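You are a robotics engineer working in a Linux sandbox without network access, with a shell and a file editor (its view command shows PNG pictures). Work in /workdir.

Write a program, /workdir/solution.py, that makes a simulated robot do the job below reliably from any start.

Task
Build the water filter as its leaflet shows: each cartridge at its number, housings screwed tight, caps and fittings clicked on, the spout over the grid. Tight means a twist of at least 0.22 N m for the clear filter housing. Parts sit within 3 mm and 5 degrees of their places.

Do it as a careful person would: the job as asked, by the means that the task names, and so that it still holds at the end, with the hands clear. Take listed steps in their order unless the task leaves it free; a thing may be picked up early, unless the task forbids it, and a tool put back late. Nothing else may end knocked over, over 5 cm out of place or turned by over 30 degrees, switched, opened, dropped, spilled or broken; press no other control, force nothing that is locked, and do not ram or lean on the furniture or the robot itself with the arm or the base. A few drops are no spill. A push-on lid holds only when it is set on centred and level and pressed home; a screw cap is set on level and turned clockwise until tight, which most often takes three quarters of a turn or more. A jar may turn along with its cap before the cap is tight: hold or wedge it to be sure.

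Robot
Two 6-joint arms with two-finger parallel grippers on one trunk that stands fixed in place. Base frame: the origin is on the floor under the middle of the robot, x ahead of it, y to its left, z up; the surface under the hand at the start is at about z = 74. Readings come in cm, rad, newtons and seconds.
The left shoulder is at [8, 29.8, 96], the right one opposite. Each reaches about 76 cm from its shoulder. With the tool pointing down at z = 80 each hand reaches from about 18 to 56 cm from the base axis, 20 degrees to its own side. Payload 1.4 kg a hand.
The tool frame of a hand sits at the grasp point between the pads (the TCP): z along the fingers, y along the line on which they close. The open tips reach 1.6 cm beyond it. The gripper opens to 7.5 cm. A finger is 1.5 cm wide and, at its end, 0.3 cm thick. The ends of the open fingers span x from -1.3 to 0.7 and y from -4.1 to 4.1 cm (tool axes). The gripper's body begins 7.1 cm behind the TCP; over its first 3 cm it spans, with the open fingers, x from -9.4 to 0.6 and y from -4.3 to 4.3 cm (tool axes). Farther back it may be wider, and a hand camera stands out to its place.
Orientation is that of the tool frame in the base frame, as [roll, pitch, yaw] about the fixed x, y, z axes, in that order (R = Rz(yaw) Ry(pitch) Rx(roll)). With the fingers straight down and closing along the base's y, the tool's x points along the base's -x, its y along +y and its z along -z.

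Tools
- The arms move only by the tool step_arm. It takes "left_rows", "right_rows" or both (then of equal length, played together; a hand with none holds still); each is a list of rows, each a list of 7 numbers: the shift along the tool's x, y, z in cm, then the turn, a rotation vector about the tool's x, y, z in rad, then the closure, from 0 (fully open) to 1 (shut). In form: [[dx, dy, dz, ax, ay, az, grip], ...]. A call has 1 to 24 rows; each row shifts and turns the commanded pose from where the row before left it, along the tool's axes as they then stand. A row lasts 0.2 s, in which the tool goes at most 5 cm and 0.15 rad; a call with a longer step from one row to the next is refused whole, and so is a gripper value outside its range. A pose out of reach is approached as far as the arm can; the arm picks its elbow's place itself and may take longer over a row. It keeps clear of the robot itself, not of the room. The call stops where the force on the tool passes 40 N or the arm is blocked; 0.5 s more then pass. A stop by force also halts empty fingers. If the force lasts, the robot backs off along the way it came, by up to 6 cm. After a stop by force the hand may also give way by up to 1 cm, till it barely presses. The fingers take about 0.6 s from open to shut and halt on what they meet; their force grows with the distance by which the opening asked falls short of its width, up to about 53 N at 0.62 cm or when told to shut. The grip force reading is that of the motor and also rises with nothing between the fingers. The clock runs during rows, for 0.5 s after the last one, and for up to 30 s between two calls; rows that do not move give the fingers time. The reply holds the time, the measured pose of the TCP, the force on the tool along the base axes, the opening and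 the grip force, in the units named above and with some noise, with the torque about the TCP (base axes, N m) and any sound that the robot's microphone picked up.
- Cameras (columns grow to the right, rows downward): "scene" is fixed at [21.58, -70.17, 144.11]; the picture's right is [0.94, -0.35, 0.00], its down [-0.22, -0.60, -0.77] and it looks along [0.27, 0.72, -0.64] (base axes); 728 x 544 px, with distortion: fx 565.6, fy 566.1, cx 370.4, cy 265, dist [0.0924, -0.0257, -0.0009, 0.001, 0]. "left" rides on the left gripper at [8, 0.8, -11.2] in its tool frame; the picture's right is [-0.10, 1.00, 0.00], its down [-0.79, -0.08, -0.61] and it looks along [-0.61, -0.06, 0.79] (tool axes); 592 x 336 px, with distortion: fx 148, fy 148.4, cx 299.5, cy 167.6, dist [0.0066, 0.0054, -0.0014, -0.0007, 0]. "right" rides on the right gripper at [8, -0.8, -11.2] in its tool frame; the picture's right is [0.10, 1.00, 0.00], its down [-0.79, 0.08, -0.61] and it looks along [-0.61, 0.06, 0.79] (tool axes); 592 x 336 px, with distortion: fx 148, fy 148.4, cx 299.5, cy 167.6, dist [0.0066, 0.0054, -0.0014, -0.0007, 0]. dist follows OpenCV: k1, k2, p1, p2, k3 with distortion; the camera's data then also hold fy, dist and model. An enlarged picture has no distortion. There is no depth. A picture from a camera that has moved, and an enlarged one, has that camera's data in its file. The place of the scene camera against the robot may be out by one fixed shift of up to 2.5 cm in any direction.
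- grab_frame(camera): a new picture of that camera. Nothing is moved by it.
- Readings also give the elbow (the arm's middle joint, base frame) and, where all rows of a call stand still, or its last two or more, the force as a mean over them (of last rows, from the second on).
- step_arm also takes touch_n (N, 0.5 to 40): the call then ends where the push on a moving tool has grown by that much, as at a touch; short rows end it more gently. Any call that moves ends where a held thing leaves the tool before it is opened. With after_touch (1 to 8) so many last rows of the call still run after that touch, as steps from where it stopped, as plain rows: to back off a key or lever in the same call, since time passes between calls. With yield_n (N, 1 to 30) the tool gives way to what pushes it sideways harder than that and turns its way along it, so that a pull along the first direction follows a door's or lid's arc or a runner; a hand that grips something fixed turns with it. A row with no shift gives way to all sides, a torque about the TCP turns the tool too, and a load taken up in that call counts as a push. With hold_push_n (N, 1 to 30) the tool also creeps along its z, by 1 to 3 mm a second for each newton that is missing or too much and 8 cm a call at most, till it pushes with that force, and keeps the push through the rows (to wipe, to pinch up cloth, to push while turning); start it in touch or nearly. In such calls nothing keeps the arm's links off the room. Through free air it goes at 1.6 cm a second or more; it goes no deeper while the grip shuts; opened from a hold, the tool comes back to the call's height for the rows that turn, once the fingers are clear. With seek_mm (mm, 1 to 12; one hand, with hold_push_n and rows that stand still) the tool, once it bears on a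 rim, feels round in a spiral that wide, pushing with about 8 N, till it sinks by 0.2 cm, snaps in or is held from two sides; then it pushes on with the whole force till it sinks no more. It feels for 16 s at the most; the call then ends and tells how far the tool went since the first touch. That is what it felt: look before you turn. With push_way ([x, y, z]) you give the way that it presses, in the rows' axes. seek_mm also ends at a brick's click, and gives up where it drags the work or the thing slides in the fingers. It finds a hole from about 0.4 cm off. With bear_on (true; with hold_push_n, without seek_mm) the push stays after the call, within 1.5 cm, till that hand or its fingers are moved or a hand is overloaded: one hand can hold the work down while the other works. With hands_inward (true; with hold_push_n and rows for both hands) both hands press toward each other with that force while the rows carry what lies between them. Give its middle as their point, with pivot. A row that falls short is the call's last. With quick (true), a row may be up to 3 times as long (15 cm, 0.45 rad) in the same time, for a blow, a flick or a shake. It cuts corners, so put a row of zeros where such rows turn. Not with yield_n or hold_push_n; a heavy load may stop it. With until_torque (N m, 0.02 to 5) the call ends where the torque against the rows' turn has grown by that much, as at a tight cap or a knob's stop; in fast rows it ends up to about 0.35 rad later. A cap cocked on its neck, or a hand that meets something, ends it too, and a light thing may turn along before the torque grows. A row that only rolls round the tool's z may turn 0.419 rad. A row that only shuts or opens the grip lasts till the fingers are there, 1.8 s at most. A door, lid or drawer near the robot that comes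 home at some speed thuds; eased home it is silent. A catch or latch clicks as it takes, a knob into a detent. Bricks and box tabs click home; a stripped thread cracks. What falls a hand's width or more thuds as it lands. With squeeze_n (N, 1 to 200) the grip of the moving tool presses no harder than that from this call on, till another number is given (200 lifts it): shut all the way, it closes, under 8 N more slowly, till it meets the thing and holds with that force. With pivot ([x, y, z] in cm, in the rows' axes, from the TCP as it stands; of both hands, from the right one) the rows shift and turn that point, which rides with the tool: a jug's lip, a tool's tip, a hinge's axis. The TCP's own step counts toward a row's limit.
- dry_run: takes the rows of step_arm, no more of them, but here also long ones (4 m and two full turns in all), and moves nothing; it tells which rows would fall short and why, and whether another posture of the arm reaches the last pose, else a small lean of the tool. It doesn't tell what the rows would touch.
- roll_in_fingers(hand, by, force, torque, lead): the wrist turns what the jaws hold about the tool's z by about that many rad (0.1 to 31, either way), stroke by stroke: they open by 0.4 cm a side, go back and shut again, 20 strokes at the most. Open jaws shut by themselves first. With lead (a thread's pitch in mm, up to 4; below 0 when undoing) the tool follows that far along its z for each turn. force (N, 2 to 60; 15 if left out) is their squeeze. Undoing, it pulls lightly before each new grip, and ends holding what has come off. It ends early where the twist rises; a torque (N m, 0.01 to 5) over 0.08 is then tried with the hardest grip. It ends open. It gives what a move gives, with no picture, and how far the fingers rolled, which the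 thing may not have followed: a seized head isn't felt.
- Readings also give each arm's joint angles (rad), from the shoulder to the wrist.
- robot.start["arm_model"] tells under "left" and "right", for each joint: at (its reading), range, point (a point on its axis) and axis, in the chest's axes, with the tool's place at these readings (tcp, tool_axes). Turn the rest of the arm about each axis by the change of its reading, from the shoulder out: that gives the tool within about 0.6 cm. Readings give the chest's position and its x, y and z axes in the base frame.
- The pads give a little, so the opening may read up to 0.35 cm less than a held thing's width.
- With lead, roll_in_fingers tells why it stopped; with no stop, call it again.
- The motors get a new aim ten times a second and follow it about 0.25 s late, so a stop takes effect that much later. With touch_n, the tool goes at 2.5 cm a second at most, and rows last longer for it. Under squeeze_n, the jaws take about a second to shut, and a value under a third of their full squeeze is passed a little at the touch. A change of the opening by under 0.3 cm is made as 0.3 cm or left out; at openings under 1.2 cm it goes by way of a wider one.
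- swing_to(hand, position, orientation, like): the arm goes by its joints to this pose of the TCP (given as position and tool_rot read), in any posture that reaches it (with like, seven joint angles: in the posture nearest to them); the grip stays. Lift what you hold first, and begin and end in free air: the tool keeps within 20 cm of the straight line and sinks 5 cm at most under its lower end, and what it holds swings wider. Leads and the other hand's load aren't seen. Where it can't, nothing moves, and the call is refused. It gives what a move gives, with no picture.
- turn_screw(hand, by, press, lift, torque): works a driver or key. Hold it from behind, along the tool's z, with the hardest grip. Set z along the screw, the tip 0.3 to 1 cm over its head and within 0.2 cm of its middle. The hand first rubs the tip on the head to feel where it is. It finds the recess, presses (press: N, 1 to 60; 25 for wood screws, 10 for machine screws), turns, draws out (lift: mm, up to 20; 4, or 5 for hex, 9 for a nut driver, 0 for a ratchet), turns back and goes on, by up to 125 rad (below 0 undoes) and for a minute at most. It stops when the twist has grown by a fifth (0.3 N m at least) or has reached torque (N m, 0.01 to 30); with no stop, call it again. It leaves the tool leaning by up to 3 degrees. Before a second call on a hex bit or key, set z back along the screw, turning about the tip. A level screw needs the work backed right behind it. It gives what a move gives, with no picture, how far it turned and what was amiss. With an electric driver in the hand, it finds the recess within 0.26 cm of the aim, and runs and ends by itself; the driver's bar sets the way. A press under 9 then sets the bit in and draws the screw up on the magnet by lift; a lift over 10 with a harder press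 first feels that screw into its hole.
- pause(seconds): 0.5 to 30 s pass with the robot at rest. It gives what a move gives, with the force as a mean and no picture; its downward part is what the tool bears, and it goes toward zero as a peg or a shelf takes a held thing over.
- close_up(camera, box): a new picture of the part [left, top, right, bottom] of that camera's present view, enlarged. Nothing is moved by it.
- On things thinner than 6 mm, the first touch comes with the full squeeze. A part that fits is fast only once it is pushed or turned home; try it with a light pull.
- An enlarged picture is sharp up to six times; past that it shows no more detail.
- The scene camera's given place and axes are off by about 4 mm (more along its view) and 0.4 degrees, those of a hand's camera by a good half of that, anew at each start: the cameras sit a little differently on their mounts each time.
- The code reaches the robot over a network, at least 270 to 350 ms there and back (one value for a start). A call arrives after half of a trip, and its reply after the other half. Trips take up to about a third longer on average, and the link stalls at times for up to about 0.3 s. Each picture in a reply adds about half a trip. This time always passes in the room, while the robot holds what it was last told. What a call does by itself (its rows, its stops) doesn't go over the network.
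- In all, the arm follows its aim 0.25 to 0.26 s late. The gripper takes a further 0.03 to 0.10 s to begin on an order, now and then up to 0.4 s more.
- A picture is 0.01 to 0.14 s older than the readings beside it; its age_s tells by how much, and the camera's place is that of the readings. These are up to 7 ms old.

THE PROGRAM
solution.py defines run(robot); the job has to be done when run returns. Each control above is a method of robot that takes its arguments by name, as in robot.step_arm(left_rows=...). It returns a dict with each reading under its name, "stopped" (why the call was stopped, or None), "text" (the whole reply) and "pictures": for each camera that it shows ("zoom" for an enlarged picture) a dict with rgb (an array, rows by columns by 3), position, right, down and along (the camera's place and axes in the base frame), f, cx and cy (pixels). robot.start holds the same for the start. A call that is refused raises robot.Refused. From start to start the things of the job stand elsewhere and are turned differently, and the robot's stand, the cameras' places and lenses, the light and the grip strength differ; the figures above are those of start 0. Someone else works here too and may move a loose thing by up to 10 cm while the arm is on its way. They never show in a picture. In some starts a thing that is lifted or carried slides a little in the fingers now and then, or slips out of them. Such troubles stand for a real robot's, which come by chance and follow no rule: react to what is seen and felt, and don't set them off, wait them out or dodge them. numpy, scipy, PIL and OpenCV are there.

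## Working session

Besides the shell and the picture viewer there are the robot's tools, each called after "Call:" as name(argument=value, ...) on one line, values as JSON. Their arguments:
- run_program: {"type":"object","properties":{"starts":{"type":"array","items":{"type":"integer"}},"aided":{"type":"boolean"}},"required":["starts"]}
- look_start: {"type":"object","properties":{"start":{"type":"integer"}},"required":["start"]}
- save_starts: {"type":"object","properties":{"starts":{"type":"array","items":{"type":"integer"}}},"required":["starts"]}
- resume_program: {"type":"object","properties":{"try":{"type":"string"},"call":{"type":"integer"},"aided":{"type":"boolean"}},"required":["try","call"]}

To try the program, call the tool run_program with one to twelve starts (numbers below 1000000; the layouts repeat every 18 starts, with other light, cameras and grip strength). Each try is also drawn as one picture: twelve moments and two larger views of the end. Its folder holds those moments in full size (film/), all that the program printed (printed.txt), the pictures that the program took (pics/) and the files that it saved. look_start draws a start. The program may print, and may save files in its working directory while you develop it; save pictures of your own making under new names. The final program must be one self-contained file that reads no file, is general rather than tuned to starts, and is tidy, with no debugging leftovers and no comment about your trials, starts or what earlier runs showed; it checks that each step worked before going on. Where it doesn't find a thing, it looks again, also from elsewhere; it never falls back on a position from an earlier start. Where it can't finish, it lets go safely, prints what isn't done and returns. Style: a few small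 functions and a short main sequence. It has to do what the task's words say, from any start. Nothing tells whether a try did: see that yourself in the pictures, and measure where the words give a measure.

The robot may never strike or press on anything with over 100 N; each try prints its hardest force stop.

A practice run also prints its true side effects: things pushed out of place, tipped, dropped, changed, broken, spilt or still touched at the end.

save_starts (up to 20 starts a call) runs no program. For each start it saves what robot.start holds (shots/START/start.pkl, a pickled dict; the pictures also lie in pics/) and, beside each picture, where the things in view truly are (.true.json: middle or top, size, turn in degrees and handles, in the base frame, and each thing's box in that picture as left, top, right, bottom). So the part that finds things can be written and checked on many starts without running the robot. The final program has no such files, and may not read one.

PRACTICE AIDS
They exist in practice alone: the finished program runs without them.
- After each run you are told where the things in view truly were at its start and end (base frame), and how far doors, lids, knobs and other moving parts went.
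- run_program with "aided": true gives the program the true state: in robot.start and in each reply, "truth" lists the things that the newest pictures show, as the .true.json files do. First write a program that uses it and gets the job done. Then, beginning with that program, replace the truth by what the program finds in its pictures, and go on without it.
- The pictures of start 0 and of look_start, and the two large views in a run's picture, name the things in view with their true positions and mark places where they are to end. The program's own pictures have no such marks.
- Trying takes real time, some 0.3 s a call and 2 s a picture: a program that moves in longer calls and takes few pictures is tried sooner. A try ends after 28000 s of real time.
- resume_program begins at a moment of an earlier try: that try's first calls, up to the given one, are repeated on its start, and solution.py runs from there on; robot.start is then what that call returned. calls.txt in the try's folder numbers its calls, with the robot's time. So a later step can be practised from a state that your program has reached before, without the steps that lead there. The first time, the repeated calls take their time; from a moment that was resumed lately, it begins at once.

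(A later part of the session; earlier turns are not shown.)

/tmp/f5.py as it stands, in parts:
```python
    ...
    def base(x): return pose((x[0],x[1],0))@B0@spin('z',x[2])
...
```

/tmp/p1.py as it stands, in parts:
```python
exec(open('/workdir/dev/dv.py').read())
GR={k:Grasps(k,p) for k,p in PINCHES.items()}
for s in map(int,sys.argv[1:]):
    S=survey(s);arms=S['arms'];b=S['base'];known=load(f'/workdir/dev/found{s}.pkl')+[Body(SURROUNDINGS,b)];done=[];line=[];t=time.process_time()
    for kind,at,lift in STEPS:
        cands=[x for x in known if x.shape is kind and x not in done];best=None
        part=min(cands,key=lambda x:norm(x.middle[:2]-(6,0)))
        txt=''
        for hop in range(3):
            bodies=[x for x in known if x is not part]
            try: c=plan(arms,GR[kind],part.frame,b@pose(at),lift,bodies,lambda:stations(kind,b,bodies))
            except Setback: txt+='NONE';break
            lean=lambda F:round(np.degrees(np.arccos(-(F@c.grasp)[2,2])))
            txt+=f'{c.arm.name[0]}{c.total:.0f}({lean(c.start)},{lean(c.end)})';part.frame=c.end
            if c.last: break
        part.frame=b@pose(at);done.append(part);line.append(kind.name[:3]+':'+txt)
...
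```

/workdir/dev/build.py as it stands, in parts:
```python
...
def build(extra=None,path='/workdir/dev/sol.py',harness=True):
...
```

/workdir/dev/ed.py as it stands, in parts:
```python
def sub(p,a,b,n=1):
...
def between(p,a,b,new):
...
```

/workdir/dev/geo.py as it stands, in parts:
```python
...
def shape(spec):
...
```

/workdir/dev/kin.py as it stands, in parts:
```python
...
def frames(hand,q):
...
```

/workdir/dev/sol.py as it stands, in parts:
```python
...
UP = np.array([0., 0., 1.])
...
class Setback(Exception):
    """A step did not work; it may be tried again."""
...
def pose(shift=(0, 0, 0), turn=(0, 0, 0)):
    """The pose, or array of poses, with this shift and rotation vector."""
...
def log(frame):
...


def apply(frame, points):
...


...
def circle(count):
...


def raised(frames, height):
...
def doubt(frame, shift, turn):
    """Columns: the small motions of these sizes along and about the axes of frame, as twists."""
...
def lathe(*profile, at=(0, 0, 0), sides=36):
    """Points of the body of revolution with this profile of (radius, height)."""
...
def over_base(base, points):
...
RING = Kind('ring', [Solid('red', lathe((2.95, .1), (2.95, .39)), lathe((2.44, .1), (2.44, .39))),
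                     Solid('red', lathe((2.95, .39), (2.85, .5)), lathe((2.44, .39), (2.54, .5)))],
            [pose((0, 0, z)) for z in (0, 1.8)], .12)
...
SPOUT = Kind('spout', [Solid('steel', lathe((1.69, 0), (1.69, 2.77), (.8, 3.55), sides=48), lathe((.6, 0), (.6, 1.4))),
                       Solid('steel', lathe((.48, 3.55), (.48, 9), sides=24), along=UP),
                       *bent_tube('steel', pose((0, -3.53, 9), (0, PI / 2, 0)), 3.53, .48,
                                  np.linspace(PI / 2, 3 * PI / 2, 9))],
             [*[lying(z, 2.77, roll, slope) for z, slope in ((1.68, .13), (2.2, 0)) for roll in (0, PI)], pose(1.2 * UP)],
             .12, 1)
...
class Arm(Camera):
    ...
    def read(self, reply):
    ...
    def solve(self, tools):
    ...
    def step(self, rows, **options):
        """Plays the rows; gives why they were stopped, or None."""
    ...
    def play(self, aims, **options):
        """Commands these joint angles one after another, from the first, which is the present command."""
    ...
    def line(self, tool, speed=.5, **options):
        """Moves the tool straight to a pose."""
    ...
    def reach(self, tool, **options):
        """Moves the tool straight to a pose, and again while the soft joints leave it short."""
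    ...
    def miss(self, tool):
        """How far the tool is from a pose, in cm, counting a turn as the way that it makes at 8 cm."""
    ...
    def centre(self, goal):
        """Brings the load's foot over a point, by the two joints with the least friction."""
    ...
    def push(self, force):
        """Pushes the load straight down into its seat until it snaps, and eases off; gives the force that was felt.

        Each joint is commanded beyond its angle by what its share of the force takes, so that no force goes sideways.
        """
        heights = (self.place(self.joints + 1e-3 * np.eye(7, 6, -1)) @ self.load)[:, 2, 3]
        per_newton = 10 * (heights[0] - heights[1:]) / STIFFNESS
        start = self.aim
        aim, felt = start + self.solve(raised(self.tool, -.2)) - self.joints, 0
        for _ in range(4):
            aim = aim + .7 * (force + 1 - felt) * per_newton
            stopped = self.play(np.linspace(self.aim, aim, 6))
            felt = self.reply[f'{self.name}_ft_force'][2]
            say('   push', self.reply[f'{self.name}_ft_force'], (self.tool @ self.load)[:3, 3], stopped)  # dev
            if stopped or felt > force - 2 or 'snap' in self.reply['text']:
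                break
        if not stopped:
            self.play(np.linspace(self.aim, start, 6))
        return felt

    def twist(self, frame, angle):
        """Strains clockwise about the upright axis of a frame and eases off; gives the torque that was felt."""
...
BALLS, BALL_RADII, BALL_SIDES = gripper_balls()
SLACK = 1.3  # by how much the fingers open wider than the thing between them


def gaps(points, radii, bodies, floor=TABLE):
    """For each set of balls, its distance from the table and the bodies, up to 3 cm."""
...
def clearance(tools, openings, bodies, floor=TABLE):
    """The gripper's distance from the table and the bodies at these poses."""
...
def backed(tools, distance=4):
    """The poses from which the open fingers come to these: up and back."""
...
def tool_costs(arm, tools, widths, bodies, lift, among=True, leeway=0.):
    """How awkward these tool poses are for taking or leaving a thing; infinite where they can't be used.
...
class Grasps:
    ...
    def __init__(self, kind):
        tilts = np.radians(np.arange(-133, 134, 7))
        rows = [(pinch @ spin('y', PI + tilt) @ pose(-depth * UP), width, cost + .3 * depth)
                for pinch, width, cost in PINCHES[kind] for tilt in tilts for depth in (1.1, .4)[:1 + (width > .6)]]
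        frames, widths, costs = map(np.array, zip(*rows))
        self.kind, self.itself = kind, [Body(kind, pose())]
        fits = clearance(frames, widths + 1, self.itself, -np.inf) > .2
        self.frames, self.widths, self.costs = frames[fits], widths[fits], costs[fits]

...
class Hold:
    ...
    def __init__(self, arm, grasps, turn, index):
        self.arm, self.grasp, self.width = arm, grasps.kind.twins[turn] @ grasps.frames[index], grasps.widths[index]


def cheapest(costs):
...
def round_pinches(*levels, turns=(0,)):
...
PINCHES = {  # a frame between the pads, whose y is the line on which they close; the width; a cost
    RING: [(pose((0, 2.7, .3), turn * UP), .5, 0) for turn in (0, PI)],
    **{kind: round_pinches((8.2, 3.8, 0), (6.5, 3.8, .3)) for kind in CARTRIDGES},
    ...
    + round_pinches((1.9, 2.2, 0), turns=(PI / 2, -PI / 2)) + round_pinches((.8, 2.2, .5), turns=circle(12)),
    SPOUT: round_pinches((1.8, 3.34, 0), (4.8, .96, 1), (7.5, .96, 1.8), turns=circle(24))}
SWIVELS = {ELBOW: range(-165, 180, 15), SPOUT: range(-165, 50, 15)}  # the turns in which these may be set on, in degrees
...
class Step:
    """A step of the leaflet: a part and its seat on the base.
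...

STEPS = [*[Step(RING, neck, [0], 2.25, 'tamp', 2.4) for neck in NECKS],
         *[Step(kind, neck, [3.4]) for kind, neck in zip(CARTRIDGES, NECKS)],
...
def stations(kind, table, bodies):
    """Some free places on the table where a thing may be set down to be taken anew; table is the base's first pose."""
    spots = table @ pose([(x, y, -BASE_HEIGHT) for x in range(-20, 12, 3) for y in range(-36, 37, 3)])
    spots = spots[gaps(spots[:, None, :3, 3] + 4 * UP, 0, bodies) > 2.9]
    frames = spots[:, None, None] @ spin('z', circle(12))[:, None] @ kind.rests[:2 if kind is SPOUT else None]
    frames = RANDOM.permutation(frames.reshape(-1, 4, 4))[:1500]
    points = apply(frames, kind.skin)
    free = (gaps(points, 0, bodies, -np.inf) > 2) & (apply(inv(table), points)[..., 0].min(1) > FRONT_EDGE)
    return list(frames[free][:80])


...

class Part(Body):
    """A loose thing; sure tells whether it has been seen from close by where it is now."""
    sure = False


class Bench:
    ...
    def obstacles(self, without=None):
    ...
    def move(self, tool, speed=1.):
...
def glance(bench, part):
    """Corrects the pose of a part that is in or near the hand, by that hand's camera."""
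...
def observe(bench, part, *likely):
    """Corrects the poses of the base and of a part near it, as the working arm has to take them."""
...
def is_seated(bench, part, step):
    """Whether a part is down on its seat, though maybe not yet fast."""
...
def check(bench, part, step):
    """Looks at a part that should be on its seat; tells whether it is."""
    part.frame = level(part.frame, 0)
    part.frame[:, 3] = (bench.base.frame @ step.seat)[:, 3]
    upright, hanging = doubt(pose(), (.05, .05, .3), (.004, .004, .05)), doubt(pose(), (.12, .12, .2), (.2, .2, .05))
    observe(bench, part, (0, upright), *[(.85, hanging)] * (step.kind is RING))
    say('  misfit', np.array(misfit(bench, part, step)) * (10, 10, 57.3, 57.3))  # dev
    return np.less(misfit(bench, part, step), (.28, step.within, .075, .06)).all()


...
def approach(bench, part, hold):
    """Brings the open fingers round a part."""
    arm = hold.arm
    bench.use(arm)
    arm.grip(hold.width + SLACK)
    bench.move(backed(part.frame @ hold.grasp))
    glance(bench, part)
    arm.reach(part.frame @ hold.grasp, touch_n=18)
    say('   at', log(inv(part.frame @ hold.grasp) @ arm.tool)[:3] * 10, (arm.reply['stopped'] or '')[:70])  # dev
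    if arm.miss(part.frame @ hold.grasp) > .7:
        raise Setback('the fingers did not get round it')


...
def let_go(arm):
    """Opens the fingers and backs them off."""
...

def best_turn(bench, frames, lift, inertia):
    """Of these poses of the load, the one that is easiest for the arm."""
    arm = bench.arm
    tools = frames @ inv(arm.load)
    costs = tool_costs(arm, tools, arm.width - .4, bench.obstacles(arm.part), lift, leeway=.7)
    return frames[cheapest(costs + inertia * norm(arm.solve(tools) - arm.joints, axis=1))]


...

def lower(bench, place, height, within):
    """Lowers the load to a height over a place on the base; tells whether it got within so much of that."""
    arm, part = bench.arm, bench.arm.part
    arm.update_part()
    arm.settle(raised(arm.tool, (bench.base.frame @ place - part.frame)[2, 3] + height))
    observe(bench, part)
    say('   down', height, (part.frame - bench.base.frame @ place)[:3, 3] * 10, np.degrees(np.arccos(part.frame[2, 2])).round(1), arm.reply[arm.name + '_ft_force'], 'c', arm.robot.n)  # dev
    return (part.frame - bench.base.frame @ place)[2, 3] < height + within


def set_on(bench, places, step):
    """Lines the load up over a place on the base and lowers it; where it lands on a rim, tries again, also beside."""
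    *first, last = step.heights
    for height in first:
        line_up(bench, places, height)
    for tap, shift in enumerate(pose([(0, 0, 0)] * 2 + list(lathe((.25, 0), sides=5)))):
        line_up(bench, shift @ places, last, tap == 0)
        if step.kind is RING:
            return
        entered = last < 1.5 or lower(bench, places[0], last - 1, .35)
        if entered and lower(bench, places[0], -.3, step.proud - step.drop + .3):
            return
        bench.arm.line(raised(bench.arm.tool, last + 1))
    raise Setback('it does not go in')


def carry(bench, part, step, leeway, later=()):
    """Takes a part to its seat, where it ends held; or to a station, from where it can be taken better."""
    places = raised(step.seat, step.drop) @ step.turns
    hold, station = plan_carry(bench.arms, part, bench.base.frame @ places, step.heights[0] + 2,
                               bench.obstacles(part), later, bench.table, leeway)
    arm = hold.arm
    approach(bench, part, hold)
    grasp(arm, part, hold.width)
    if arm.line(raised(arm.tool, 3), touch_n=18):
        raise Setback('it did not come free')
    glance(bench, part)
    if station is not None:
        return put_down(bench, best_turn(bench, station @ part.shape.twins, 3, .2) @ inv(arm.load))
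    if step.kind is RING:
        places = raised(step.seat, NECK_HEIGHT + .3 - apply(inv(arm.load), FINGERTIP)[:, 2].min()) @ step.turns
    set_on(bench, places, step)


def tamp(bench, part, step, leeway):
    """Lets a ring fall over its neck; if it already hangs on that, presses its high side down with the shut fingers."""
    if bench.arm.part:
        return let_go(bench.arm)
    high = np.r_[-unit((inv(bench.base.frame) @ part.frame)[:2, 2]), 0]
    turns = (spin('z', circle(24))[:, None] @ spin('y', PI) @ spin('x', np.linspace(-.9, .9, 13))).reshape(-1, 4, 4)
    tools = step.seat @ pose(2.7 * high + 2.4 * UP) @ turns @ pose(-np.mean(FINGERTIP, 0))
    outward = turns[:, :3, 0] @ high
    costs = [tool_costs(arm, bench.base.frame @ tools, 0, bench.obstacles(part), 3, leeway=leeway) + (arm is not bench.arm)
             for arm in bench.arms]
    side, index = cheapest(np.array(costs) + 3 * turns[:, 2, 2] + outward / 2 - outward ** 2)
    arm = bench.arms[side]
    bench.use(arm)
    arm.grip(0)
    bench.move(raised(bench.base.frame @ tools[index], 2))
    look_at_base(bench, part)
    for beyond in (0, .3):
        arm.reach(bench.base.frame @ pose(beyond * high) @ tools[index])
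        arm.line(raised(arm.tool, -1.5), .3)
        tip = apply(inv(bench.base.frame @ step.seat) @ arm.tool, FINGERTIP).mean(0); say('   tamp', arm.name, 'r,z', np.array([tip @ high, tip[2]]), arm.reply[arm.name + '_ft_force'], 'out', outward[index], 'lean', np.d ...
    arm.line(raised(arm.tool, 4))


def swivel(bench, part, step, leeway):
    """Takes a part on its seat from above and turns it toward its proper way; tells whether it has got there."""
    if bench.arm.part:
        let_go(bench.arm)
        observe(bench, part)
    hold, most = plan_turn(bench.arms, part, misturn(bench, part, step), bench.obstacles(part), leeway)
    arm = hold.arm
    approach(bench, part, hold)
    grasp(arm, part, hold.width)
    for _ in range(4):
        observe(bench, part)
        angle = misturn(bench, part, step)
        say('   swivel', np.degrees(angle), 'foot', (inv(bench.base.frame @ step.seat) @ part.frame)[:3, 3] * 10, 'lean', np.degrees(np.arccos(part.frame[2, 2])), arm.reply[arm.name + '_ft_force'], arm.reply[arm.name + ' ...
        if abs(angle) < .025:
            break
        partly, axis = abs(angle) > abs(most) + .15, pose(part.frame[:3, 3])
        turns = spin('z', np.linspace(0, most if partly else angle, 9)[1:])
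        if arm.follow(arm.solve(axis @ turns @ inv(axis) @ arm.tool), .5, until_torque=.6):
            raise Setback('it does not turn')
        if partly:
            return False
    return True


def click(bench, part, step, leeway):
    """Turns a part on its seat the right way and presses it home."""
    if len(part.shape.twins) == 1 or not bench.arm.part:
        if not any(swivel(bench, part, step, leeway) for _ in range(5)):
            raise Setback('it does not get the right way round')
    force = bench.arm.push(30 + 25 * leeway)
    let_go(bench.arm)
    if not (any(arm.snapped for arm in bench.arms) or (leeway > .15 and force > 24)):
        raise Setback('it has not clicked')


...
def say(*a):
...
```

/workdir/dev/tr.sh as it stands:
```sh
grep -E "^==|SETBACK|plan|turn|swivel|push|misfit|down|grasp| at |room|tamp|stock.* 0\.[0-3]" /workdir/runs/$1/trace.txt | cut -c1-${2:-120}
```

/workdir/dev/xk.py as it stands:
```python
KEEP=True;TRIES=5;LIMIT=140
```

```bash
cd /workdir; grep -n "force" runs/035_start38/calls.log | grep -v touch_n | cut -c1-330 | head; grep -E "^(114[6-9]|115[0-2]) " runs/035_start38/calls.log | cut -c1-200;  sed -n '/== 9 housing 0/,/== 10 housing/p' runs/035_start38/trace.txt | grep -E "turned|down|off" | cut -c1-130
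```

```text
670:1104 2294.7 step_arm left rows 1 {'squeeze_n': 200} p [49.26, 17.3, 79.32] F [-4.1, 2.0, 4.6] w 3.23 stopped in row 1 (left hand): the force on the tool passed its limit at 40 N (the readings are from after the stop); the commanded pose is now the measured one | stops so far: 1, the hardest at 40 N stopped in row 1 (left han
1147 2384.3 step_arm left rows 5 {} p [48.94, 17.66, 78.52] F [2.0, 3.6, 30.4] w 3.32 None | stops so far: 1, the hardest at 40 N
1148 2386.4 step_arm left rows 5 {} p [48.93, 17.66, 78.45] F [-1.4, 4.2, 32.8] w 3.32 None | stops so far: 1, the hardest at 40 N
1149 2388.3 step_arm left rows 5 {} p [49.25, 17.43, 79.32] F [1.4, 5.7, 19.1] w 3.32 None | stops so far: 1, the hardest at 40 N
1150 2389.6 step_arm left rows 1 {'squeeze_n': 200} p [48.85, 17.56, 79.43] F [3.0, 5.8, 20.3] w 4.59 None | stops so far: 1, the hardest at 40 N
1151 2392.2 step_arm left rows 4 {'touch_n': 18} p [49.33, 17.44, 82.12] F [0.9, 0.3, -1.4] w 4.62 None | stops so far: 1, the hardest at 40 N
1152 2393.6 step_arm left rows 1 {'squeeze_n': 200} p [48.82, 17.58, 82.38] F [3.5, -0.1, 0.6] w 5.92 None | stops so far: 1, the hardest at 40 N
   off 2 [ 2.81 -2.43 21.42] [-0.3  0.3 -0.1] c 471
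   off 0 [-0.58 -0.37  0.57] [0.3 0.  0.2] c 475
   off 2 [-1.24  1.11 19.82] [-0.1  0.1 -0.4] c 481
   off 0 [ 0.5  -0.97  0.74] [ 0.1 -0.2  0. ] c 485
   down -0.3 [-1.96  1.12  1.6 ] 0.4 [-5.2, 0.3, 3.7] c 492
   turned  0 [-6.7, 1.3, 5.7] c 505
   turned  0 [-4.7, 1.7, 5.3] c 510
   turned  0 [-5.4, 2.4, 5.5] c 514
   turned  0 [-6.1, 1.3, 5.9] c 520
   turned  0 [-5.5, 2.0, 6.1] c 524
   turned  0 [-6.6, 3.1, 6.2] c 528
   turned  0 [-5.0, 2.0, 4.8] c 535
   turned  0 [-6.2, 1.9, 6.3] c 539
   turned  0 [-7.0, 2.9, 5.4] c 544
   turned stopped in row 16 (left hand): 0.72 [0.2, 0.6, 3.2] c 553
```

```bash
cd /workdir/dev; cp -r ../src /tmp/src_ctx10; cat ed.py; cat p1.py; cat > /tmp/e1.py <<'E'
exec(open('/workdir/dev/ed.py').read())
# ring: planned higher than taken
sub('h',"SLACK = 1.3  # by how much the fingers open wider than the thing between them\n",
"SLACK = 1.3  # by how much the fingers open wider than the thing between them\nRING_DIP = .45  # how much deeper than planned the fingers go round a ring, so that their tips may rest on what it lies on\n")
sub('h',"""        self.arm, self.grasp, self.width = arm, grasps.kind.twins[turn] @ grasps.frames[index], grasps.widths[index]
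""","""        self.arm, self.width = arm, grasps.widths[index]
        self.grasp = raised(grasps.kind.twins[turn] @ grasps.frames[index], -RING_DIP * (grasps.kind is RING))
""")
sub('i',"RING: [(pose((0, 2.7, .3), turn * UP), .5, 0)","RING: [(pose((0, 2.7, .3 + RING_DIP), turn * UP), .5, 0)")
sub('i',"Step(RING, neck, [0], 2.25, 'tamp', 2.4)","Step(RING, neck, [0], 1.8, 'tamp', 2.4)")
sub('i',"kind.rests[:2 if kind is SPOUT else None]","kind.rests[:{RING: 1, SPOUT: 2}.get(kind)]")
sub('i',"round_pinches((1.8, 3.34, 0), (4.8, .96, 1), (7.5, .96, 1.8), turns=circle(24))","round_pinches((4.7, .96, 0), (1.8, 3.34, 2), (7.5, .96, 1.8), turns=circle(24))")
# approach
sub('k',"""    bench.move(backed(part.frame @ hold.grasp))
    glance(bench, part)
""","""    bench.move(backed(part.frame @ hold.grasp))
    if over_base(bench.base.frame, [part.frame[:3, 3]]):
        observe(bench, part, UNMOVED)
    else:
        glance(bench, part)
""")
sub('j',"""class Part(Body):""","""UNMOVED = 0, doubt(pose(), (.08, .08, .2), (.02, .02, .05))  # pairs of a rise and a spread: how a part may be off its pose
UPRIGHT = 0, doubt(pose(), (.05, .05, .3), (.004, .004, .05))
HANGING = .85, doubt(pose(), (.12, .12, .2), (.2, .2, .05))


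class Part(Body):""")
sub('j',"""    upright, hanging = doubt(pose(), (.05, .05, .3), (.004, .004, .05)), doubt(pose(), (.12, .12, .2), (.2, .2, .05))
    observe(bench, part, (0, upright), *[(.85, hanging)] * (step.kind is RING))
""","""    observe(bench, part, UPRIGHT, *[HANGING] * (step.kind is RING))
""")
between('k',"def best_turn","def lower",'''def best_turn(bench, frames, lift):
    """Of these poses of the load, the one that is easiest for the arm."""
    arm = bench.arm
    tools = frames @ inv(arm.load)
    costs = tool_costs(arm, tools, arm.width - .4, bench.obstacles(arm.part), lift, leeway=.7)
    return frames[cheapest(costs + .2 * norm(arm.solve(tools) - arm.joints, axis=1))]


def line_up(bench, place, height, from_above=True):
    """Brings the load upright and centred to a height over a place on the base."""
    arm, part = bench.arm, bench.arm.part
    for attempt, rise in list(enumerate((2, 0, 0, 0, 0, 0)))[not from_above:]:
        tool = raised(bench.base.frame @ place, height + rise) @ inv(arm.load)
        if arm.miss(raised(tool, (arm.tool - tool)[2, 3])) > 1.5:
            bench.move(tool, .8)
        elif arm.reach(tool, touch_n=16):
            raise Setback('it has met something')
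        observe(bench, part)
        off = log(inv(raised(bench.base.frame @ place, height)) @ part.frame)
        say('   off', rise, off[:3] * 10, np.degrees(off[3:]).round(1), 'c', arm.robot.n)  # dev
        askew = max(norm(off[3:5]) / 2, abs(off[5]) * (len(part.shape.twins) == 2))
        if rise == 0 and max(norm(off[:2]) / .3, abs(off[2]) / .3, askew / .022) < .9 + attempt / 6:
            return arm.centre((bench.base.frame @ place)[:3, 3])
    raise Setback('it can\\'t be lined up')


''')
between('k',"def set_on","def carry",'''def set_on(bench, places, step):
    """Lines the load up over one of these places on the base and lowers it; if it lands on a rim, tries again beside."""
    *first, last = step.heights
    place = inv(bench.base.frame) @ best_turn(bench, bench.base.frame @ places, step.heights[0] + 2)
    for height in first:
        line_up(bench, place, height)
    for tap, shift in enumerate(pose([(0, 0, 0)] * 2 + list(lathe((.25, 0), sides=5)))):
        line_up(bench, shift @ place, last, tap == 0)
        if step.kind is RING:
            return
        entered = last < 1.5 or lower(bench, place, last - 1, .35)
        if entered and lower(bench, place, -.3, step.proud - step.drop + .3):
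            return
        bench.arm.line(raised(bench.arm.tool, last + 1))
    raise Setback('it does not go in')


''')
sub('k',"best_turn(bench, station @ part.shape.twins, 3, .2)","best_turn(bench, station @ part.shape.twins, 3)")
sub('k','''def swivel(bench, part, step, leeway):
    """Takes a part on its seat from above and turns it toward its proper way; tells whether it has got there."""
    if bench.arm.part:
        let_go(bench.arm)
        observe(bench, part)
''','''def leave_on_seat(bench, part, step):
    """Lets go of a part on its seat, if that is still held, and sees that it stays there."""
    if bench.arm.part:
        let_go(bench.arm)
        observe(bench, part, UNMOVED)
        if not is_seated(bench, part, step):
            raise Setback('it does not stay on')


def swivel(bench, part, step, leeway):
    """Takes a part on its seat from above and turns it toward its proper way; tells whether it has got there."""
    leave_on_seat(bench, part, step)
''')
sub('k','''    if bench.arm.part:
        let_go(bench.arm)
        observe(bench, part)
    part.frame = bench''','''    leave_on_seat(bench, part, step)
    part.frame = bench''')
sub('k',"""    force = bench.arm.push(30 + 25 * leeway)""","""    force = bench.arm.push(33 + 30 * leeway)""")
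sub('k',"(leeway > .15 and force > 24)","(leeway > .25 and force > 30)")
sub('e',"""        start = self.aim
        aim, felt = start + self.solve(raised(self.tool, -.2)) - self.joints, 0
        for _ in range(4):
""","""        aim, felt = self.aim + self.solve(raised(self.tool, -.2)) - self.joints, 0
        for _ in range(5):
""")
sub('e',"""            self.play(np.linspace(self.aim, start, 6))
        return felt

    def twist""","""            self.play(np.linspace(aim, aim - 1.2 * felt * per_newton, 6))
        return felt

    def twist""")
E
python /tmp/e1.py && python build.py xk.py
```

```text
def sub(p,a,b,n=1):
    import glob
    p=glob.glob(f'/workdir/src/{p}_*.py')[0] if len(p)==1 else p
    t=open(p).read();assert t.count(a)>=1,(p,a);assert n!=1 or t.count(a)==1,('many',p,a);open(p,'w').write(t.replace(a,b))
def between(p,a,b,new):
    import glob
    p=glob.glob(f'/workdir/src/{p}_*.py')[0] if len(p)==1 else p
    t=open(p).read();i=t.index(a);j=t.index(b,i+1) if b else len(t);open(p,'w').write(t[:i]+new+t[j:])
exec(open('/workdir/dev/dv.py').read())
import sol
def quiet(*a): LOG.append(' '.join(str(np.round(x,0).astype(int)) if isinstance(x,(float,np.floating)) else str(x) for x in a))
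sol.say=quiet
ONLY=os.environ.get('ONLY','')
for s in map(int,sys.argv[1:]):
    S=survey(s);bench=Bench.__new__(Bench);bench.arms=S['arms'];b=bench.table=S['base'];bench.base=Body(BASE,b);bench.stock=list(STOCK)
    bench.loose=[Part(x.shape,x.frame) for x in load(f'/workdir/dev/found{s}.pkl')[1:]];line=[];t=time.process_time()
    def fake_carry(bench,part,step,leeway,later):
        h,st=plan_carry(bench.arms,part,b@raised(step.seat,step.drop)@step.turns,step.heights[0]+2,bench.obstacles(part),later,b,leeway);part.frame=st;line.append('ROOM '+LOG[-2]+LOG[-1]+str((inv(b)@st)[:2,3].round()))
    sol.carry=fake_carry;sol.inspect=lambda *a:True;del LOG[:]
    for step in STEPS:
        try: make_room(bench,step,0)
        except Setback: line.append('ROOMFAIL '+LOG[-1])
    line+=sorted(set(l for l in LOG if 'room' in l))
    for step in STEPS:
        kind=step.kind;seat=b@step.seat
        part=min([x for x in bench.loose if x.shape is kind],key=lambda x:norm(x.frame[:3,3]-seat[:3,3]));txt=''
        if any(o in kind.name for o in ONLY.split(',')):
          goals=raised(seat,step.drop)@step.turns;h=None
          for hop in range(5):
            ob=bench.obstacles(part)
            for lee in (0,.15,.3):
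                try: h,st=plan_carry(bench.arms,part,goals,step.heights[0]+2,ob,(),b,lee);break
                except Setback: txt+='!';h=None
            if h is None: txt+='NONE';break
            w=LOG[-1].split();txt+=f'{w[1][0]}{w[2]}({w[-4]},{w[-3]})'
            if st is None: break
            part.frame=st;txt+='^' if st[2,3]>77 else ''
          part.frame=seat
          try:
            if kind is HOUSING: h,a=plan_turn(bench.arms,part,-2.6,bench.obstacles(part),0);txt+=f'/{np.degrees(a):.0f}'
            if kind in SWIVELS and h:
                bench.arm=h.arm;h.arm.part,h.arm.load,h.arm.width=part,inv(h.grasp),h.width
                part.frame=best_turn(bench,goals,step.heights[0]+2,0);h.arm.part=None
                for k in range(5):
                    m=misturn(bench,part,step);h,a=plan_turn(bench.arms,part,m,bench.obstacles(part),0);w=LOG[-1].split();txt+=f'/{h.arm.name[0]}{np.degrees(a):.0f}@{w[-2]}'
                    part.frame=part.frame@spin('z',a)
                    if abs(a-m)<.01: break
          except Setback: txt+='/NONE'
          line.append(kind.name[:3]+':'+txt)
        part.frame=seat;bench.attach(part,step.seat)
    print(s,f'{time.process_time()-t:.0f}s',' '.join(line),flush=True)
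```

```bash
cd /workdir/dev; sed -i 's/step.heights\[0\]+2,0);h.arm.part=None/step.heights[0]+2);h.arm.part=None/; s/txt+=f.\/{h.arm.name\[0\]}{np.degrees(a):.0f}@{w\[-2\]}./txt+=f"\/{h.arm.name[0]}{np.degrees(a):.0f}@{w[-2]}z{w[-1]}"/' p1.py; (ONLY=ring,spout timeout 560 python p1.py 16 15 2 3 4 5 6 7 8 > /tmp/p1a.txt 2>&1 &) ; ONLY=ring,spout timeout 560 python p1.py 0 1 9 10 11 12 13 14 17 > /tmp/p1b.txt 2>&1; sleep 5; cat /tmp/p1a.txt /tmp/p1b.txt | cut -c1-260
```

```text
/workdir/dev/p1.py:3: RuntimeWarning: invalid value encountered in cast
  def quiet(*a): LOG.append(' '.join(str(np.round(x,0).astype(int)) if isinstance(x,(float,np.floating)) else str(x) for x in a))
16 59s ROOM   room housing 3 -9223372036854775808  plan left 14 3 station lean 42 43 w 6[-17.  30.]   room housing 3 -9223372036854775808 rin:r14(36,35)l5(0,0) rin:r6(42,42) rin:r5(34,35) spo:r5(27,70)/l121@7z9/l14@7z6
15 9s   room housing 3 4 rin:r6(49,49) rin:r5(34,35) rin:r5(28,28) spo:r10(6,84)/l122@7z9/l13@7z6
2 8s rin:r7(53,56) rin:r5(40,42) rin:r5(26,28) spo:l7(52,56)/l120@7z9
3 23s ROOM   room elbow 3 -9223372036854775808  plan left 12 3 station lean 8 13 w 3[-14. -16.]   room elbow 3 -9223372036854775808 rin:l5(41,42) rin:r4(20,14) rin:r4(10,7) spo:r7(22,70)/l120@7z9
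4 13s rin:l5(42,35) rin:r5(28,35) rin:r4(16,21) spo:r5(29,63)/l135@7z9
0 12s rin:r5(42,42) rin:r5(28,28) rin:r4(20,21) spo:r7(51,49)/l151@7z9/l14@7z6
1 15s rin:r4(12,14) rin:r4(7,7) rin:r4(15,14) spo:r11(17,20)r4(27,70)/l108@7z9/l27@7z6
9 10s rin:r4(8,7) rin:r4(6,7) rin:r3(1,0) spo:r5(21,70)/l108@14z9/l27@7z6
10 11s   room housing 2 3 rin:r5(35,35) rin:r5(8,21) rin:r4(6,7) spo:r6(15,77)/l107@7z9/l13@7z6
11 14s rin:l5(38,35) rin:r5(26,28) rin:r4(8,7) spo:r15(44,50)l4(48,49)/l122@7z9/l13@7z6
/workdir/dev/p1.py:3: RuntimeWarning: invalid value encountered in cast
  def quiet(*a): LOG.append(' '.join(str(np.round(x,0).astype(int)) if isinstance(x,(float,np.floating)) else str(x) for x in a))
12 20s ROOM   room elbow 5 -9223372036854775808  plan left 16 5 station lean 26 27 w 3[-13.  11.]   room elbow 5 -9223372036854775808 rin:r6(44,42) rin:r5(37,35) rin:r4(15,21) spo:r10(20,15)r4(27,70)/l107@14z9/l13@7z6
13 11s rin:r5(41,42) rin:r5(28,28) rin:r4(21,21) spo:r6(21,70)/l136@7z9/l14@7z6
14 10s rin:l5(41,42) rin:r5(33,35) rin:r5(27,28) spo:r6(21,77)/l122@7z9/l14@7z6
17 14s rin:r4(7,7) rin:r4(12,7) rin:r4(12,7) spo:l7(67,56)/r-15@14z6
```

```bash
cd /workdir/dev; cat > /tmp/e2.py <<'E'
exec(open('/workdir/dev/ed.py').read())
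sub('h',"""        fits = clearance(frames, widths + 1, self.itself, -np.inf) > .2
""","""        palm = gaps(apply(frames, BALLS[BALL_SIDES == 0]), BALL_RADII[BALL_SIDES == 0], self.itself, -np.inf)
        fits = (clearance(frames, widths + 1, self.itself, -np.inf) > .2) & (palm > 1)
""")
sub('k',"""        if partly:
            return False
""","""        if partly or abs(most) > .5:
            return False
""")
sub('k','''turns it toward its proper way; tells whether it has got there."""''','''turns it toward its proper way.

    Tells whether it has got there in a hold that suits pressing it home, which a hold for a long turn does not.
    """''')
E
python /tmp/e2.py; pkill -f p1.py; sed -i 's/if abs(a-m)<.01: break/if abs(a-m)<.01 and abs(a)<.5: break/' p1.py; python -c "import build;build.build()"; (ONLY=elbow,spout timeout 560 python p1.py 16 15 2 3 4 5 6 7 8 > /tmp/p1a.txt 2>&1 &) ; ONLY=elbow,spout timeout 560 python p1.py 0 1 9 10 11 12 13 14 17 > /tmp/p1b.txt 2>&1; while pgrep -f p1.py >/dev/null; do sleep 3; done; cat /tmp/p1a.txt /tmp/p1b.txt | grep -v "Warn\|def quiet" | sed 's/ROOM.*elb:/elb:/' | cut -c1-260
```

```text
16 56s elb:l6(24,63)/r-109@35z3/r-41@35z3/r0@14z3 spo:r5(27,70)/l121@7z9/l14@7z6
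15 11s   room housing 3 4 elb:r6(27,63)/r96@35z3/r69@35z3/r-0@7z2 spo:r10(6,84)/l122@7z9/l13@7z6
2 13s elb:l11(5,2)l6(27,63)/r-109@35z3/r-41@7z2/r-0@14z3 spo:l7(52,56)/l120@7z9/l-0@7z6
3 20s elb:l6(27,63)/l-120@35z3/l-0@0z3 spo:r7(22,70)/l120@7z9/l0@7z6
4 18s elb:l11(7,8)l5(27,63)/l-120@35z3/l0@0z3 spo:r5(29,63)/l135@7z9/l-0@7z6
5 13s elb:r6(22,63)/r-124@35z3/r-41@0z3/r-0@0z3 spo:r5(32,70)/l107@7z9/l13@7z6
6 17s elb:l11(1,2)l5(27,63)/l-123@35z2/l-27@0z2 spo:r5(20,70)/l120@7z9/l-0@7z6
7 16s elb:r14(8,7)l5(27,63)/l-120@35z3/r0@7z3 spo:l4(49,49)/l-34@14z6/l-11@7z6
8 15s elb:l10(3,2)l5(27,63)/l-120@35z3/r0@0z3 spo:r8(25,77)/l92@7z9/l13@7z6
0 13s elb:r5(27,63)/r110@35z3/r55@35z3/r0@0z3 spo:r7(51,49)/l151@7z9/l14@7z6
1 19s elb:r10(3,0)r5(27,63)/r120@35z3/r-0@0z3 spo:r11(17,20)r4(27,70)/l108@7z9/l27@7z6
  say('  turn', arms[arm].name, np.degrees(angles[length + 1]), 'of', np.degrees(angle), 'cost', costs[length, arm, turn, index], 'lean', np.degrees(np.arccos(-grasps.frames[index][2, 2])), grasps.frames[index][2, 3])  # dev
9 16s elb:r10(14,14)r5(27,63)/r80@-9223372036854775808z3/r40@35z3/r0@0z3 spo:r5(21,70)/l108@14z9/l27@7z6
10 17s   room housing 2 3 elb:l10(1,0)l5(27,63)/l-120@35z3/r-0@0z3 spo:r6(15,77)/l107@7z9/l13@7z6
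11 16s elb:l8(23,63)/l110@35z3/r55@35z3/r0@0z3 spo:r11(13,20)l4(27,70)/l151@14z9/l14@7z6
12 23s elb:l6(34,56)/l110@35z3/r55@35z3/r0@7z3 spo:r10(20,15)r4(27,70)/l107@14z9/l13@7z6
13 12s elb:l6(35,56)/r-120@35z2/r0@0z3 spo:r6(21,70)/l136@7z9/l14@7z6
14 11s elb:r7(41,49)/r90@35z3/r-0@7z3 spo:r6(21,77)/l122@7z9/l14@7z6
17 16s elb:r3(17,63)/r-123@35z3/r-27@7z3 spo:l7(67,56)/r-15@14z6
```

```bash
cd /workdir/dev; python build.py xk.py
```

```text
(no output)
```

Call:
run_program(starts=[70,18,19])

```text
start 70: the program ran to its end; ended at 2491 s after 1164 calls; force stops 0; side effects: none; picture: runs/036_start70/film.png
truly, at the start (base frame, cm): red seal ring middle [64.5, -12.5, 76.0], turned -101.0 degrees; white filter cartridge middle [39.2, 21.0, 79.1], turned -74.0 degrees; red seal ring middle [62.9, -20.7, 76.0], turned -101.0 degrees; black filter cartridge middle [44.8, 43.1, 79.1], turned 150.0 degrees; red seal ring middle [61.3, -29.0, 76.0], turned -101.0 degrees; orange filter cartridge middle [49.5, 25.7, 79.1], turned 157.0 degrees; grey drip dish middle [37.7, -11.2, 74.8], turned -39.0 degrees; steel drip grid middle [36.8, -30.4, 75.1], turned 52.0 degrees; blue end cap middle [33.8, 13.6, 74.7], turned -26.0 degrees; clear filter housing middle [62.7, 25.9, 76.9], turned -175.0 degrees; blue end cap middle [35.6, 27.3, 74.7], turned 52.0 degrees; clear filter housing middle [61.5, 34.5, 79.8], turned -90.0 degrees; blue end cap middle [42.1, 32.4, 74.7], turned -58.0 degrees; clear filter housing middle [58.1, 45.0, 76.9], turned -32.0 degrees; curved spout middle [47.2, -21.2, 75.2], turned -11.0 degrees; black flow knob middle [49.9, -32.2, 75.2], turned -105.0 degrees
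truly, at the end (base frame, cm): red seal ring middle [57.5, 15.4, 77.6], turned 25.0 degrees; white filter cartridge middle [57.6, 15.5, 82.5], turned -68.0 degrees; red seal ring middle [57.5, 6.7, 77.6], turned -130.0 degrees; black filter cartridge middle [57.5, 6.7, 82.5], turned 95.0 degrees; red seal ring middle [57.4, -2.1, 77.6], turned -88.0 degrees; orange filter cartridge middle [57.5, -2.1, 82.5], turned 137.0 degrees; grey drip dish middle [49.0, 9.7, 78.2], turned -90.0 degrees; steel drip grid middle [49.0, 9.6, 78.9], turned 90.0 degrees; blue end cap middle [57.5, 6.7, 87.6], turned -21.0 degrees; clear filter housing middle [57.5, -2.1, 83.7], turned -48.0 degrees; blue end cap middle [57.5, -2.1, 87.6], turned 67.0 degrees; clear filter housing middle [57.6, 15.5, 83.7], turned 66.0 degrees; blue end cap middle [57.6, 15.5, 87.6], turned -104.0 degrees; clear filter housing middle [57.5, 6.7, 83.7], turned 55.0 degrees; curved spout middle [49.0, 14.0, 84.0], turned -89.0 degrees; black flow knob middle [48.9, 1.5, 78.6], turned -63.0 degrees
The water filter is built.

start 18: the program ran to its end; ended at 2314 s after 1157 calls; force stops 0; side effects: none; picture: runs/036_start18/film.png
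truly, at the start (base frame, cm): red seal ring middle [57.2, -20.2, 76.0], turned -87.0 degrees; white filter cartridge middle [43.6, 26.2, 79.1], turned 63.0 degrees; red seal ring middle [57.5, -28.6, 76.0], turned -87.0 degrees; black filter cartridge middle [47.1, 35.1, 79.1], turned 24.0 degrees; red seal ring middle [57.9, -37.0, 76.0], turned -87.0 degrees; orange filter cartridge middle [36.3, 21.2, 79.1], turned -160.0 degrees; grey drip dish middle [32.1, 7.3, 74.8], turned -131.0 degrees; steel drip grid middle [32.2, -30.7, 75.1], turned -113.0 degrees; blue end cap middle [32.2, 27.7, 74.7], turned -169.0 degrees; clear filter housing middle [55.0, 21.1, 76.9], turned 89.0 degrees; blue end cap middle [27.2, 19.1, 74.7], turned 35.0 degrees; clear filter housing middle [56.0, 30.4, 79.8], turned -76.0 degrees; blue end cap middle [40.3, 37.8, 74.7], turned -174.0 degrees; clear filter housing middle [56.5, 38.3, 79.8], turned -90.0 degrees; curved spout middle [49.6, -23.6, 76.1], turned -57.0 degrees; black flow knob middle [35.2, -1.9, 75.2], turned -105.0 degrees
truly, at the end (base frame, cm): red seal ring middle [53.0, 10.4, 77.6], turned -91.0 degrees; white filter cartridge middle [53.0, 10.5, 82.5], turned 44.0 degrees; red seal ring middle [52.8, 1.7, 77.6], turned -18.0 degrees; black filter cartridge middle [52.8, 1.6, 82.5], turned -18.0 degrees; red seal ring middle [52.5, -7.1, 77.6], turned -34.0 degrees; orange filter cartridge middle [52.5, -7.1, 82.5], turned 170.0 degrees; grey drip dish middle [44.3, 4.9, 78.2], turned -92.0 degrees; steel drip grid middle [44.3, 5.0, 79.0], turned -91.0 degrees; blue end cap middle [53.0, 10.5, 87.6], turned 145.0 degrees; clear filter housing middle [53.0, 10.5, 83.7], turned -12.0 degrees; blue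 end cap middle [52.8, 1.6, 87.6], turned 80.0 degrees; clear filter housing middle [52.8, 1.7, 83.7], turned 43.0 degrees; blue end cap middle [52.5, -7.1, 87.6], turned 107.0 degrees; clear filter housing middle [52.5, -7.1, 83.7], turned 22.0 degrees; curved spout middle [44.4, 9.2, 84.0], turned -91.0 degrees; black flow knob middle [44.0, -3.3, 78.6], turned -53.0 degrees
The water filter is built.

start 19: the program ran to its end; ended at 2569 s after 1195 calls; force stops 0; side effects: none; picture: runs/036_start19/film.png
truly, at the start (base frame, cm): red seal ring middle [52.0, -27.9, 76.0], turned -90.0 degrees; white filter cartridge middle [39.2, 25.2, 79.1], turned -78.0 degrees; red seal ring middle [52.0, -36.3, 76.0], turned -90.0 degrees; black filter cartridge middle [31.2, 18.8, 79.1], turned 24.0 degrees; red seal ring middle [52.0, -44.7, 76.0], turned -90.0 degrees; orange filter cartridge middle [37.4, 9.3, 79.1], turned -101.0 degrees; grey drip dish middle [27.1, -6.5, 74.8], turned 23.0 degrees; steel drip grid middle [26.8, -35.0, 75.1], turned 144.0 degrees; blue end cap middle [26.8, 9.5, 74.7], turned -100.0 degrees; clear filter housing middle [50.4, 10.3, 76.9], turned 43.0 degrees; blue end cap middle [24.8, 16.0, 74.7], turned 165.0 degrees; clear filter housing middle [52.4, 20.6, 79.8], turned -81.0 degrees; blue end cap middle [26.7, 25.4, 74.7], turned 53.0 degrees; clear filter housing middle [51.5, 28.3, 79.8], turned -90.0 degrees; curved spout middle [40.4, -26.6, 75.2], turned -133.0 degrees; black flow knob middle [26.6, -27.1, 75.2], turned 45.0 degrees
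truly, at the end (base frame, cm): red seal ring middle [47.5, 0.5, 77.6], turned -76.0 degrees; white filter cartridge middle [47.5, 0.6, 82.5], turned -96.0 degrees; red seal ring middle [47.5, -8.3, 77.6], turned -7.0 degrees; black filter cartridge middle [47.5, -8.2, 82.5], turned 30.0 degrees; red seal ring middle [47.6, -17.1, 77.6], turned -25.0 degrees; orange filter cartridge middle [47.5, -17.0, 82.5], turned -139.0 degrees; grey drip dish middle [38.9, -5.4, 78.2], turned -90.0 degrees; steel drip grid middle [38.9, -5.3, 78.9], turned -90.0 degrees; blue end cap middle [47.5, 0.6, 87.6], turned -30.0 degrees; clear filter housing middle [47.5, 0.5, 83.7], turned 24.0 degrees; blue end cap middle [47.5, -8.2, 87.6], turned 121.0 degrees; clear filter housing middle [47.5, -8.3, 83.7], turned 31.0 degrees; blue end cap middle [47.5, -17.0, 87.6], turned 8.0 degrees; clear filter housing middle [47.5, -17.1, 83.7], turned 70.0 degrees; curved spout middle [38.9, -1.0, 84.0], turned -90.0 degrees; black flow knob middle [38.9, -13.5, 78.6], turned 136.0 degrees
housing: it does not stay on
housing: the base is not seen where it should be
housing: the base is not seen where it should be
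spout: the arm did not get there
The water filter is built.
```

```bash
cd /workdir; bash dev/tr.sh 036_start19 130 | grep -v "^   at\|turned\|grasp" | tail -75
```

```text
== 8 cap 0 c 348 t 677.4
  plan right 7.05 4.28  lean 27.0 28.0 w 3
   down -0.3 [0.65 0.23 1.53] 0.9 [-1.5, -1.1, 6.1] c 379
   push [-2.6, -1.9, 23.9] [ 47.74 -16.12  86.28] None
  misfit [0.09 0.19 0.   0.  ]
== 9 housing 0 c 386 t 756.3
  plan left 4.23 1.86  lean 139.0 49.0 w 5.76
   down -0.3 [-0.16  0.63 -0.2 ] 0.6 [3.1, -1.3, -1.5] c 440
  turn left -121.88 of -148.97 cost 2.78 lean 28.0 10.15
  misfit [0.29 1.66 0.02 0.  ]
== 10 housing 0 c 510 t 1037.7
  plan left 4.16 2.04  lean 42.0 42.0 w 5.76
   down -0.3 [ 2.4  -0.89  5.5 ] 0.1 [-1.6, 1.3, 0.2] c 547
   down -0.3 [-0.04 -1.35  5.23] 0.3 [-1.6, 1.0, 2.8] c 558
!! SETBACK it does not stay on c 562
== 10 housing 1 c 569 t 1143.2
  plan right 3.59 1.88  lean 31.0 28.0 w 5.76
   down -0.3 [-0.44  0.21 -0.12] 0.9 [-0.7, -0.6, 1.8] c 603
  turn right -121.88 of -148.97 cost 2.52 lean 28.0 10.15
  misfit [0.17 1.21 0.17 0.  ]
== 11 housing 0 c 664 t 1375.6
  plan left 4.6 2.08  lean 56.0 56.0 w 5.76
!! SETBACK the base is not seen where it should be c 682
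== 11 housing 1 c 694 t 1452.5
  plan left 4.88 2.2  lean 63.0 63.0 w 5.76
!! SETBACK the base is not seen where it should be c 711
== 11 housing 2 c 723 t 1524.7
  plan left 4.89 2.2  lean 63.0 63.0 w 5.76
   down -0.3 [-4.01  1.43  0.9 ] 1.0 [-3.6, 3.1, 2.0] c 763
  turn right -148.97 of -148.97 cost 2.51 lean 21.0 10.17
  misfit [0.13 0.9  0.02 0.  ]
== 12 dish 0 c 827 t 1780.5
  plan right 7.44 3.23  lean 28.0 28.0 w 0.22
   down -0.3 [0.71 0.09 3.38] 1.2 [0.1, -0.6, -1.6] c 855
   down -0.3 [ 0.1  -0.65  1.8 ] 0.2 [-1.5, -2.7, 0.7] c 870
  misfit [1.18 0.94 0.58 0.11]
== 13 grid 0 c 875 t 1860.6
  plan right 4.64 1.14  lean 8.0 7.0 w 4.7
   down -0.3 [-0.39 -0.28 -2.14] 0.9 [-2.2, -0.9, 1.0] c 903
  misfit [0.16 0.26 0.05 0.06]
== 14 elbow 0 c 908 t 1927.3
  plan left 10.56 2.33 station lean 8.0 9.0 w 3.05
  plan left 4.75 2.28  lean 25.0 63.0 w 3.44
   down 0.6 [ 0.72 -0.16  8.9 ] 0.2 [-5.9, 8.6, 6.5] c 955
   down -0.3 [ 4.9  -4.51  5.58] 3.7 [-3.8, 6.3, 5.6] c 959
  turn right -88.6 of -118.14 cost 3.18 lean 35.0 2.8
   swivel -119.8 foot [1.12 0.52 2.12] lean 1.56 [1.2, -0.1, 1.8] [-0.07, 0.05, -0.03] c 975
  turn right -31.03 of -31.03 cost 1.92 lean 7.0 2.99
   swivel -31.74 foot [ 0.73 -0.24  1.66] lean 1.19 [0.8, 1.3, 3.8] [-0.05, 0.06, 0.03] c 993
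  turn right -0.41 of -0.41 cost 1.79 lean 0.0 3.0
   swivel -0.23 foot [-0.02 -0.46  1.24] lean 1.28 [2.2, 0.9, 3.6] [0.01, 0.06, -0.02] c 1009
   push [1.9, -0.3, 23.9] [ 39.21 -17.54  77.02] None
  misfit [0.06 0.88 0.01 0.25]
== 15 knob 0 c 1016 t 2158.0
  plan right 2.55 1.09  lean 7.0 7.0 w 3
   down 0.6 [ 0.12 -0.24  7.5 ] 0.9 [-1.0, -2.2, 0.1] c 1044
   down -0.3 [ 0.39 -0.56  4.62] 1.4 [2.8, 2.7, 2.1] c 1047
   push [-0.3, -1.0, 19.2] [ 39.25 -12.39  77.65] None
   push [2.7, -1.0, 23.0] [ 39.09 -12.32  77.23] None
  misfit [0.36 0.04 0.02 0.  ]
== 16 spout 0 c 1055 t 2228.3
  plan left 7.5 5.58  lean 50.0 42.0 w 0.96
!! SETBACK the arm did not get there c 1071
== 16 spout 1 c 1077 t 2290.3
  plan right 9.64 6.36  lean 40.0 49.0 w 3.34
   down 0.6 [0.82 0.81 5.45] 0.6 [-0.6, -2.8, 0.6] c 1117
   down -0.3 [2.21 0.09 2.28] 0.5 [-1.6, -0.6, 2.2] c 1122
  turn left 138.79 of 166.55 cost 4.23 lean 7.0 8.59
   swivel 172.73 foot [0.5  0.21 1.96] lean 0.12 [-3.3, 3.0, -0.2] [-0.01, 0.06, 0.03] c 1146
  turn left 34.98 of 34.98 cost 3.52 lean 42.0 5.52
   swivel 35.11 foot [ 0.54 -1.03  1.69] lean 1.0 [-4.0, 2.0, 2.0] [0.05, -0.08, -0.04] c 1169
  turn left 1.18 of 1.18 cost 2.23 lean 14.0 5.77
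   swivel 0.8 foot [ 0.22 -0.54  1.24] lean 0.98 [-2.5, 2.3, 0.6] [0.08, -0.07, -0.03] c 1186
   push [0.4, 0.9, 24.1] [38.79  2.98 76.81] None
  misfit [0.63 0.79 0.14 0.29]
```

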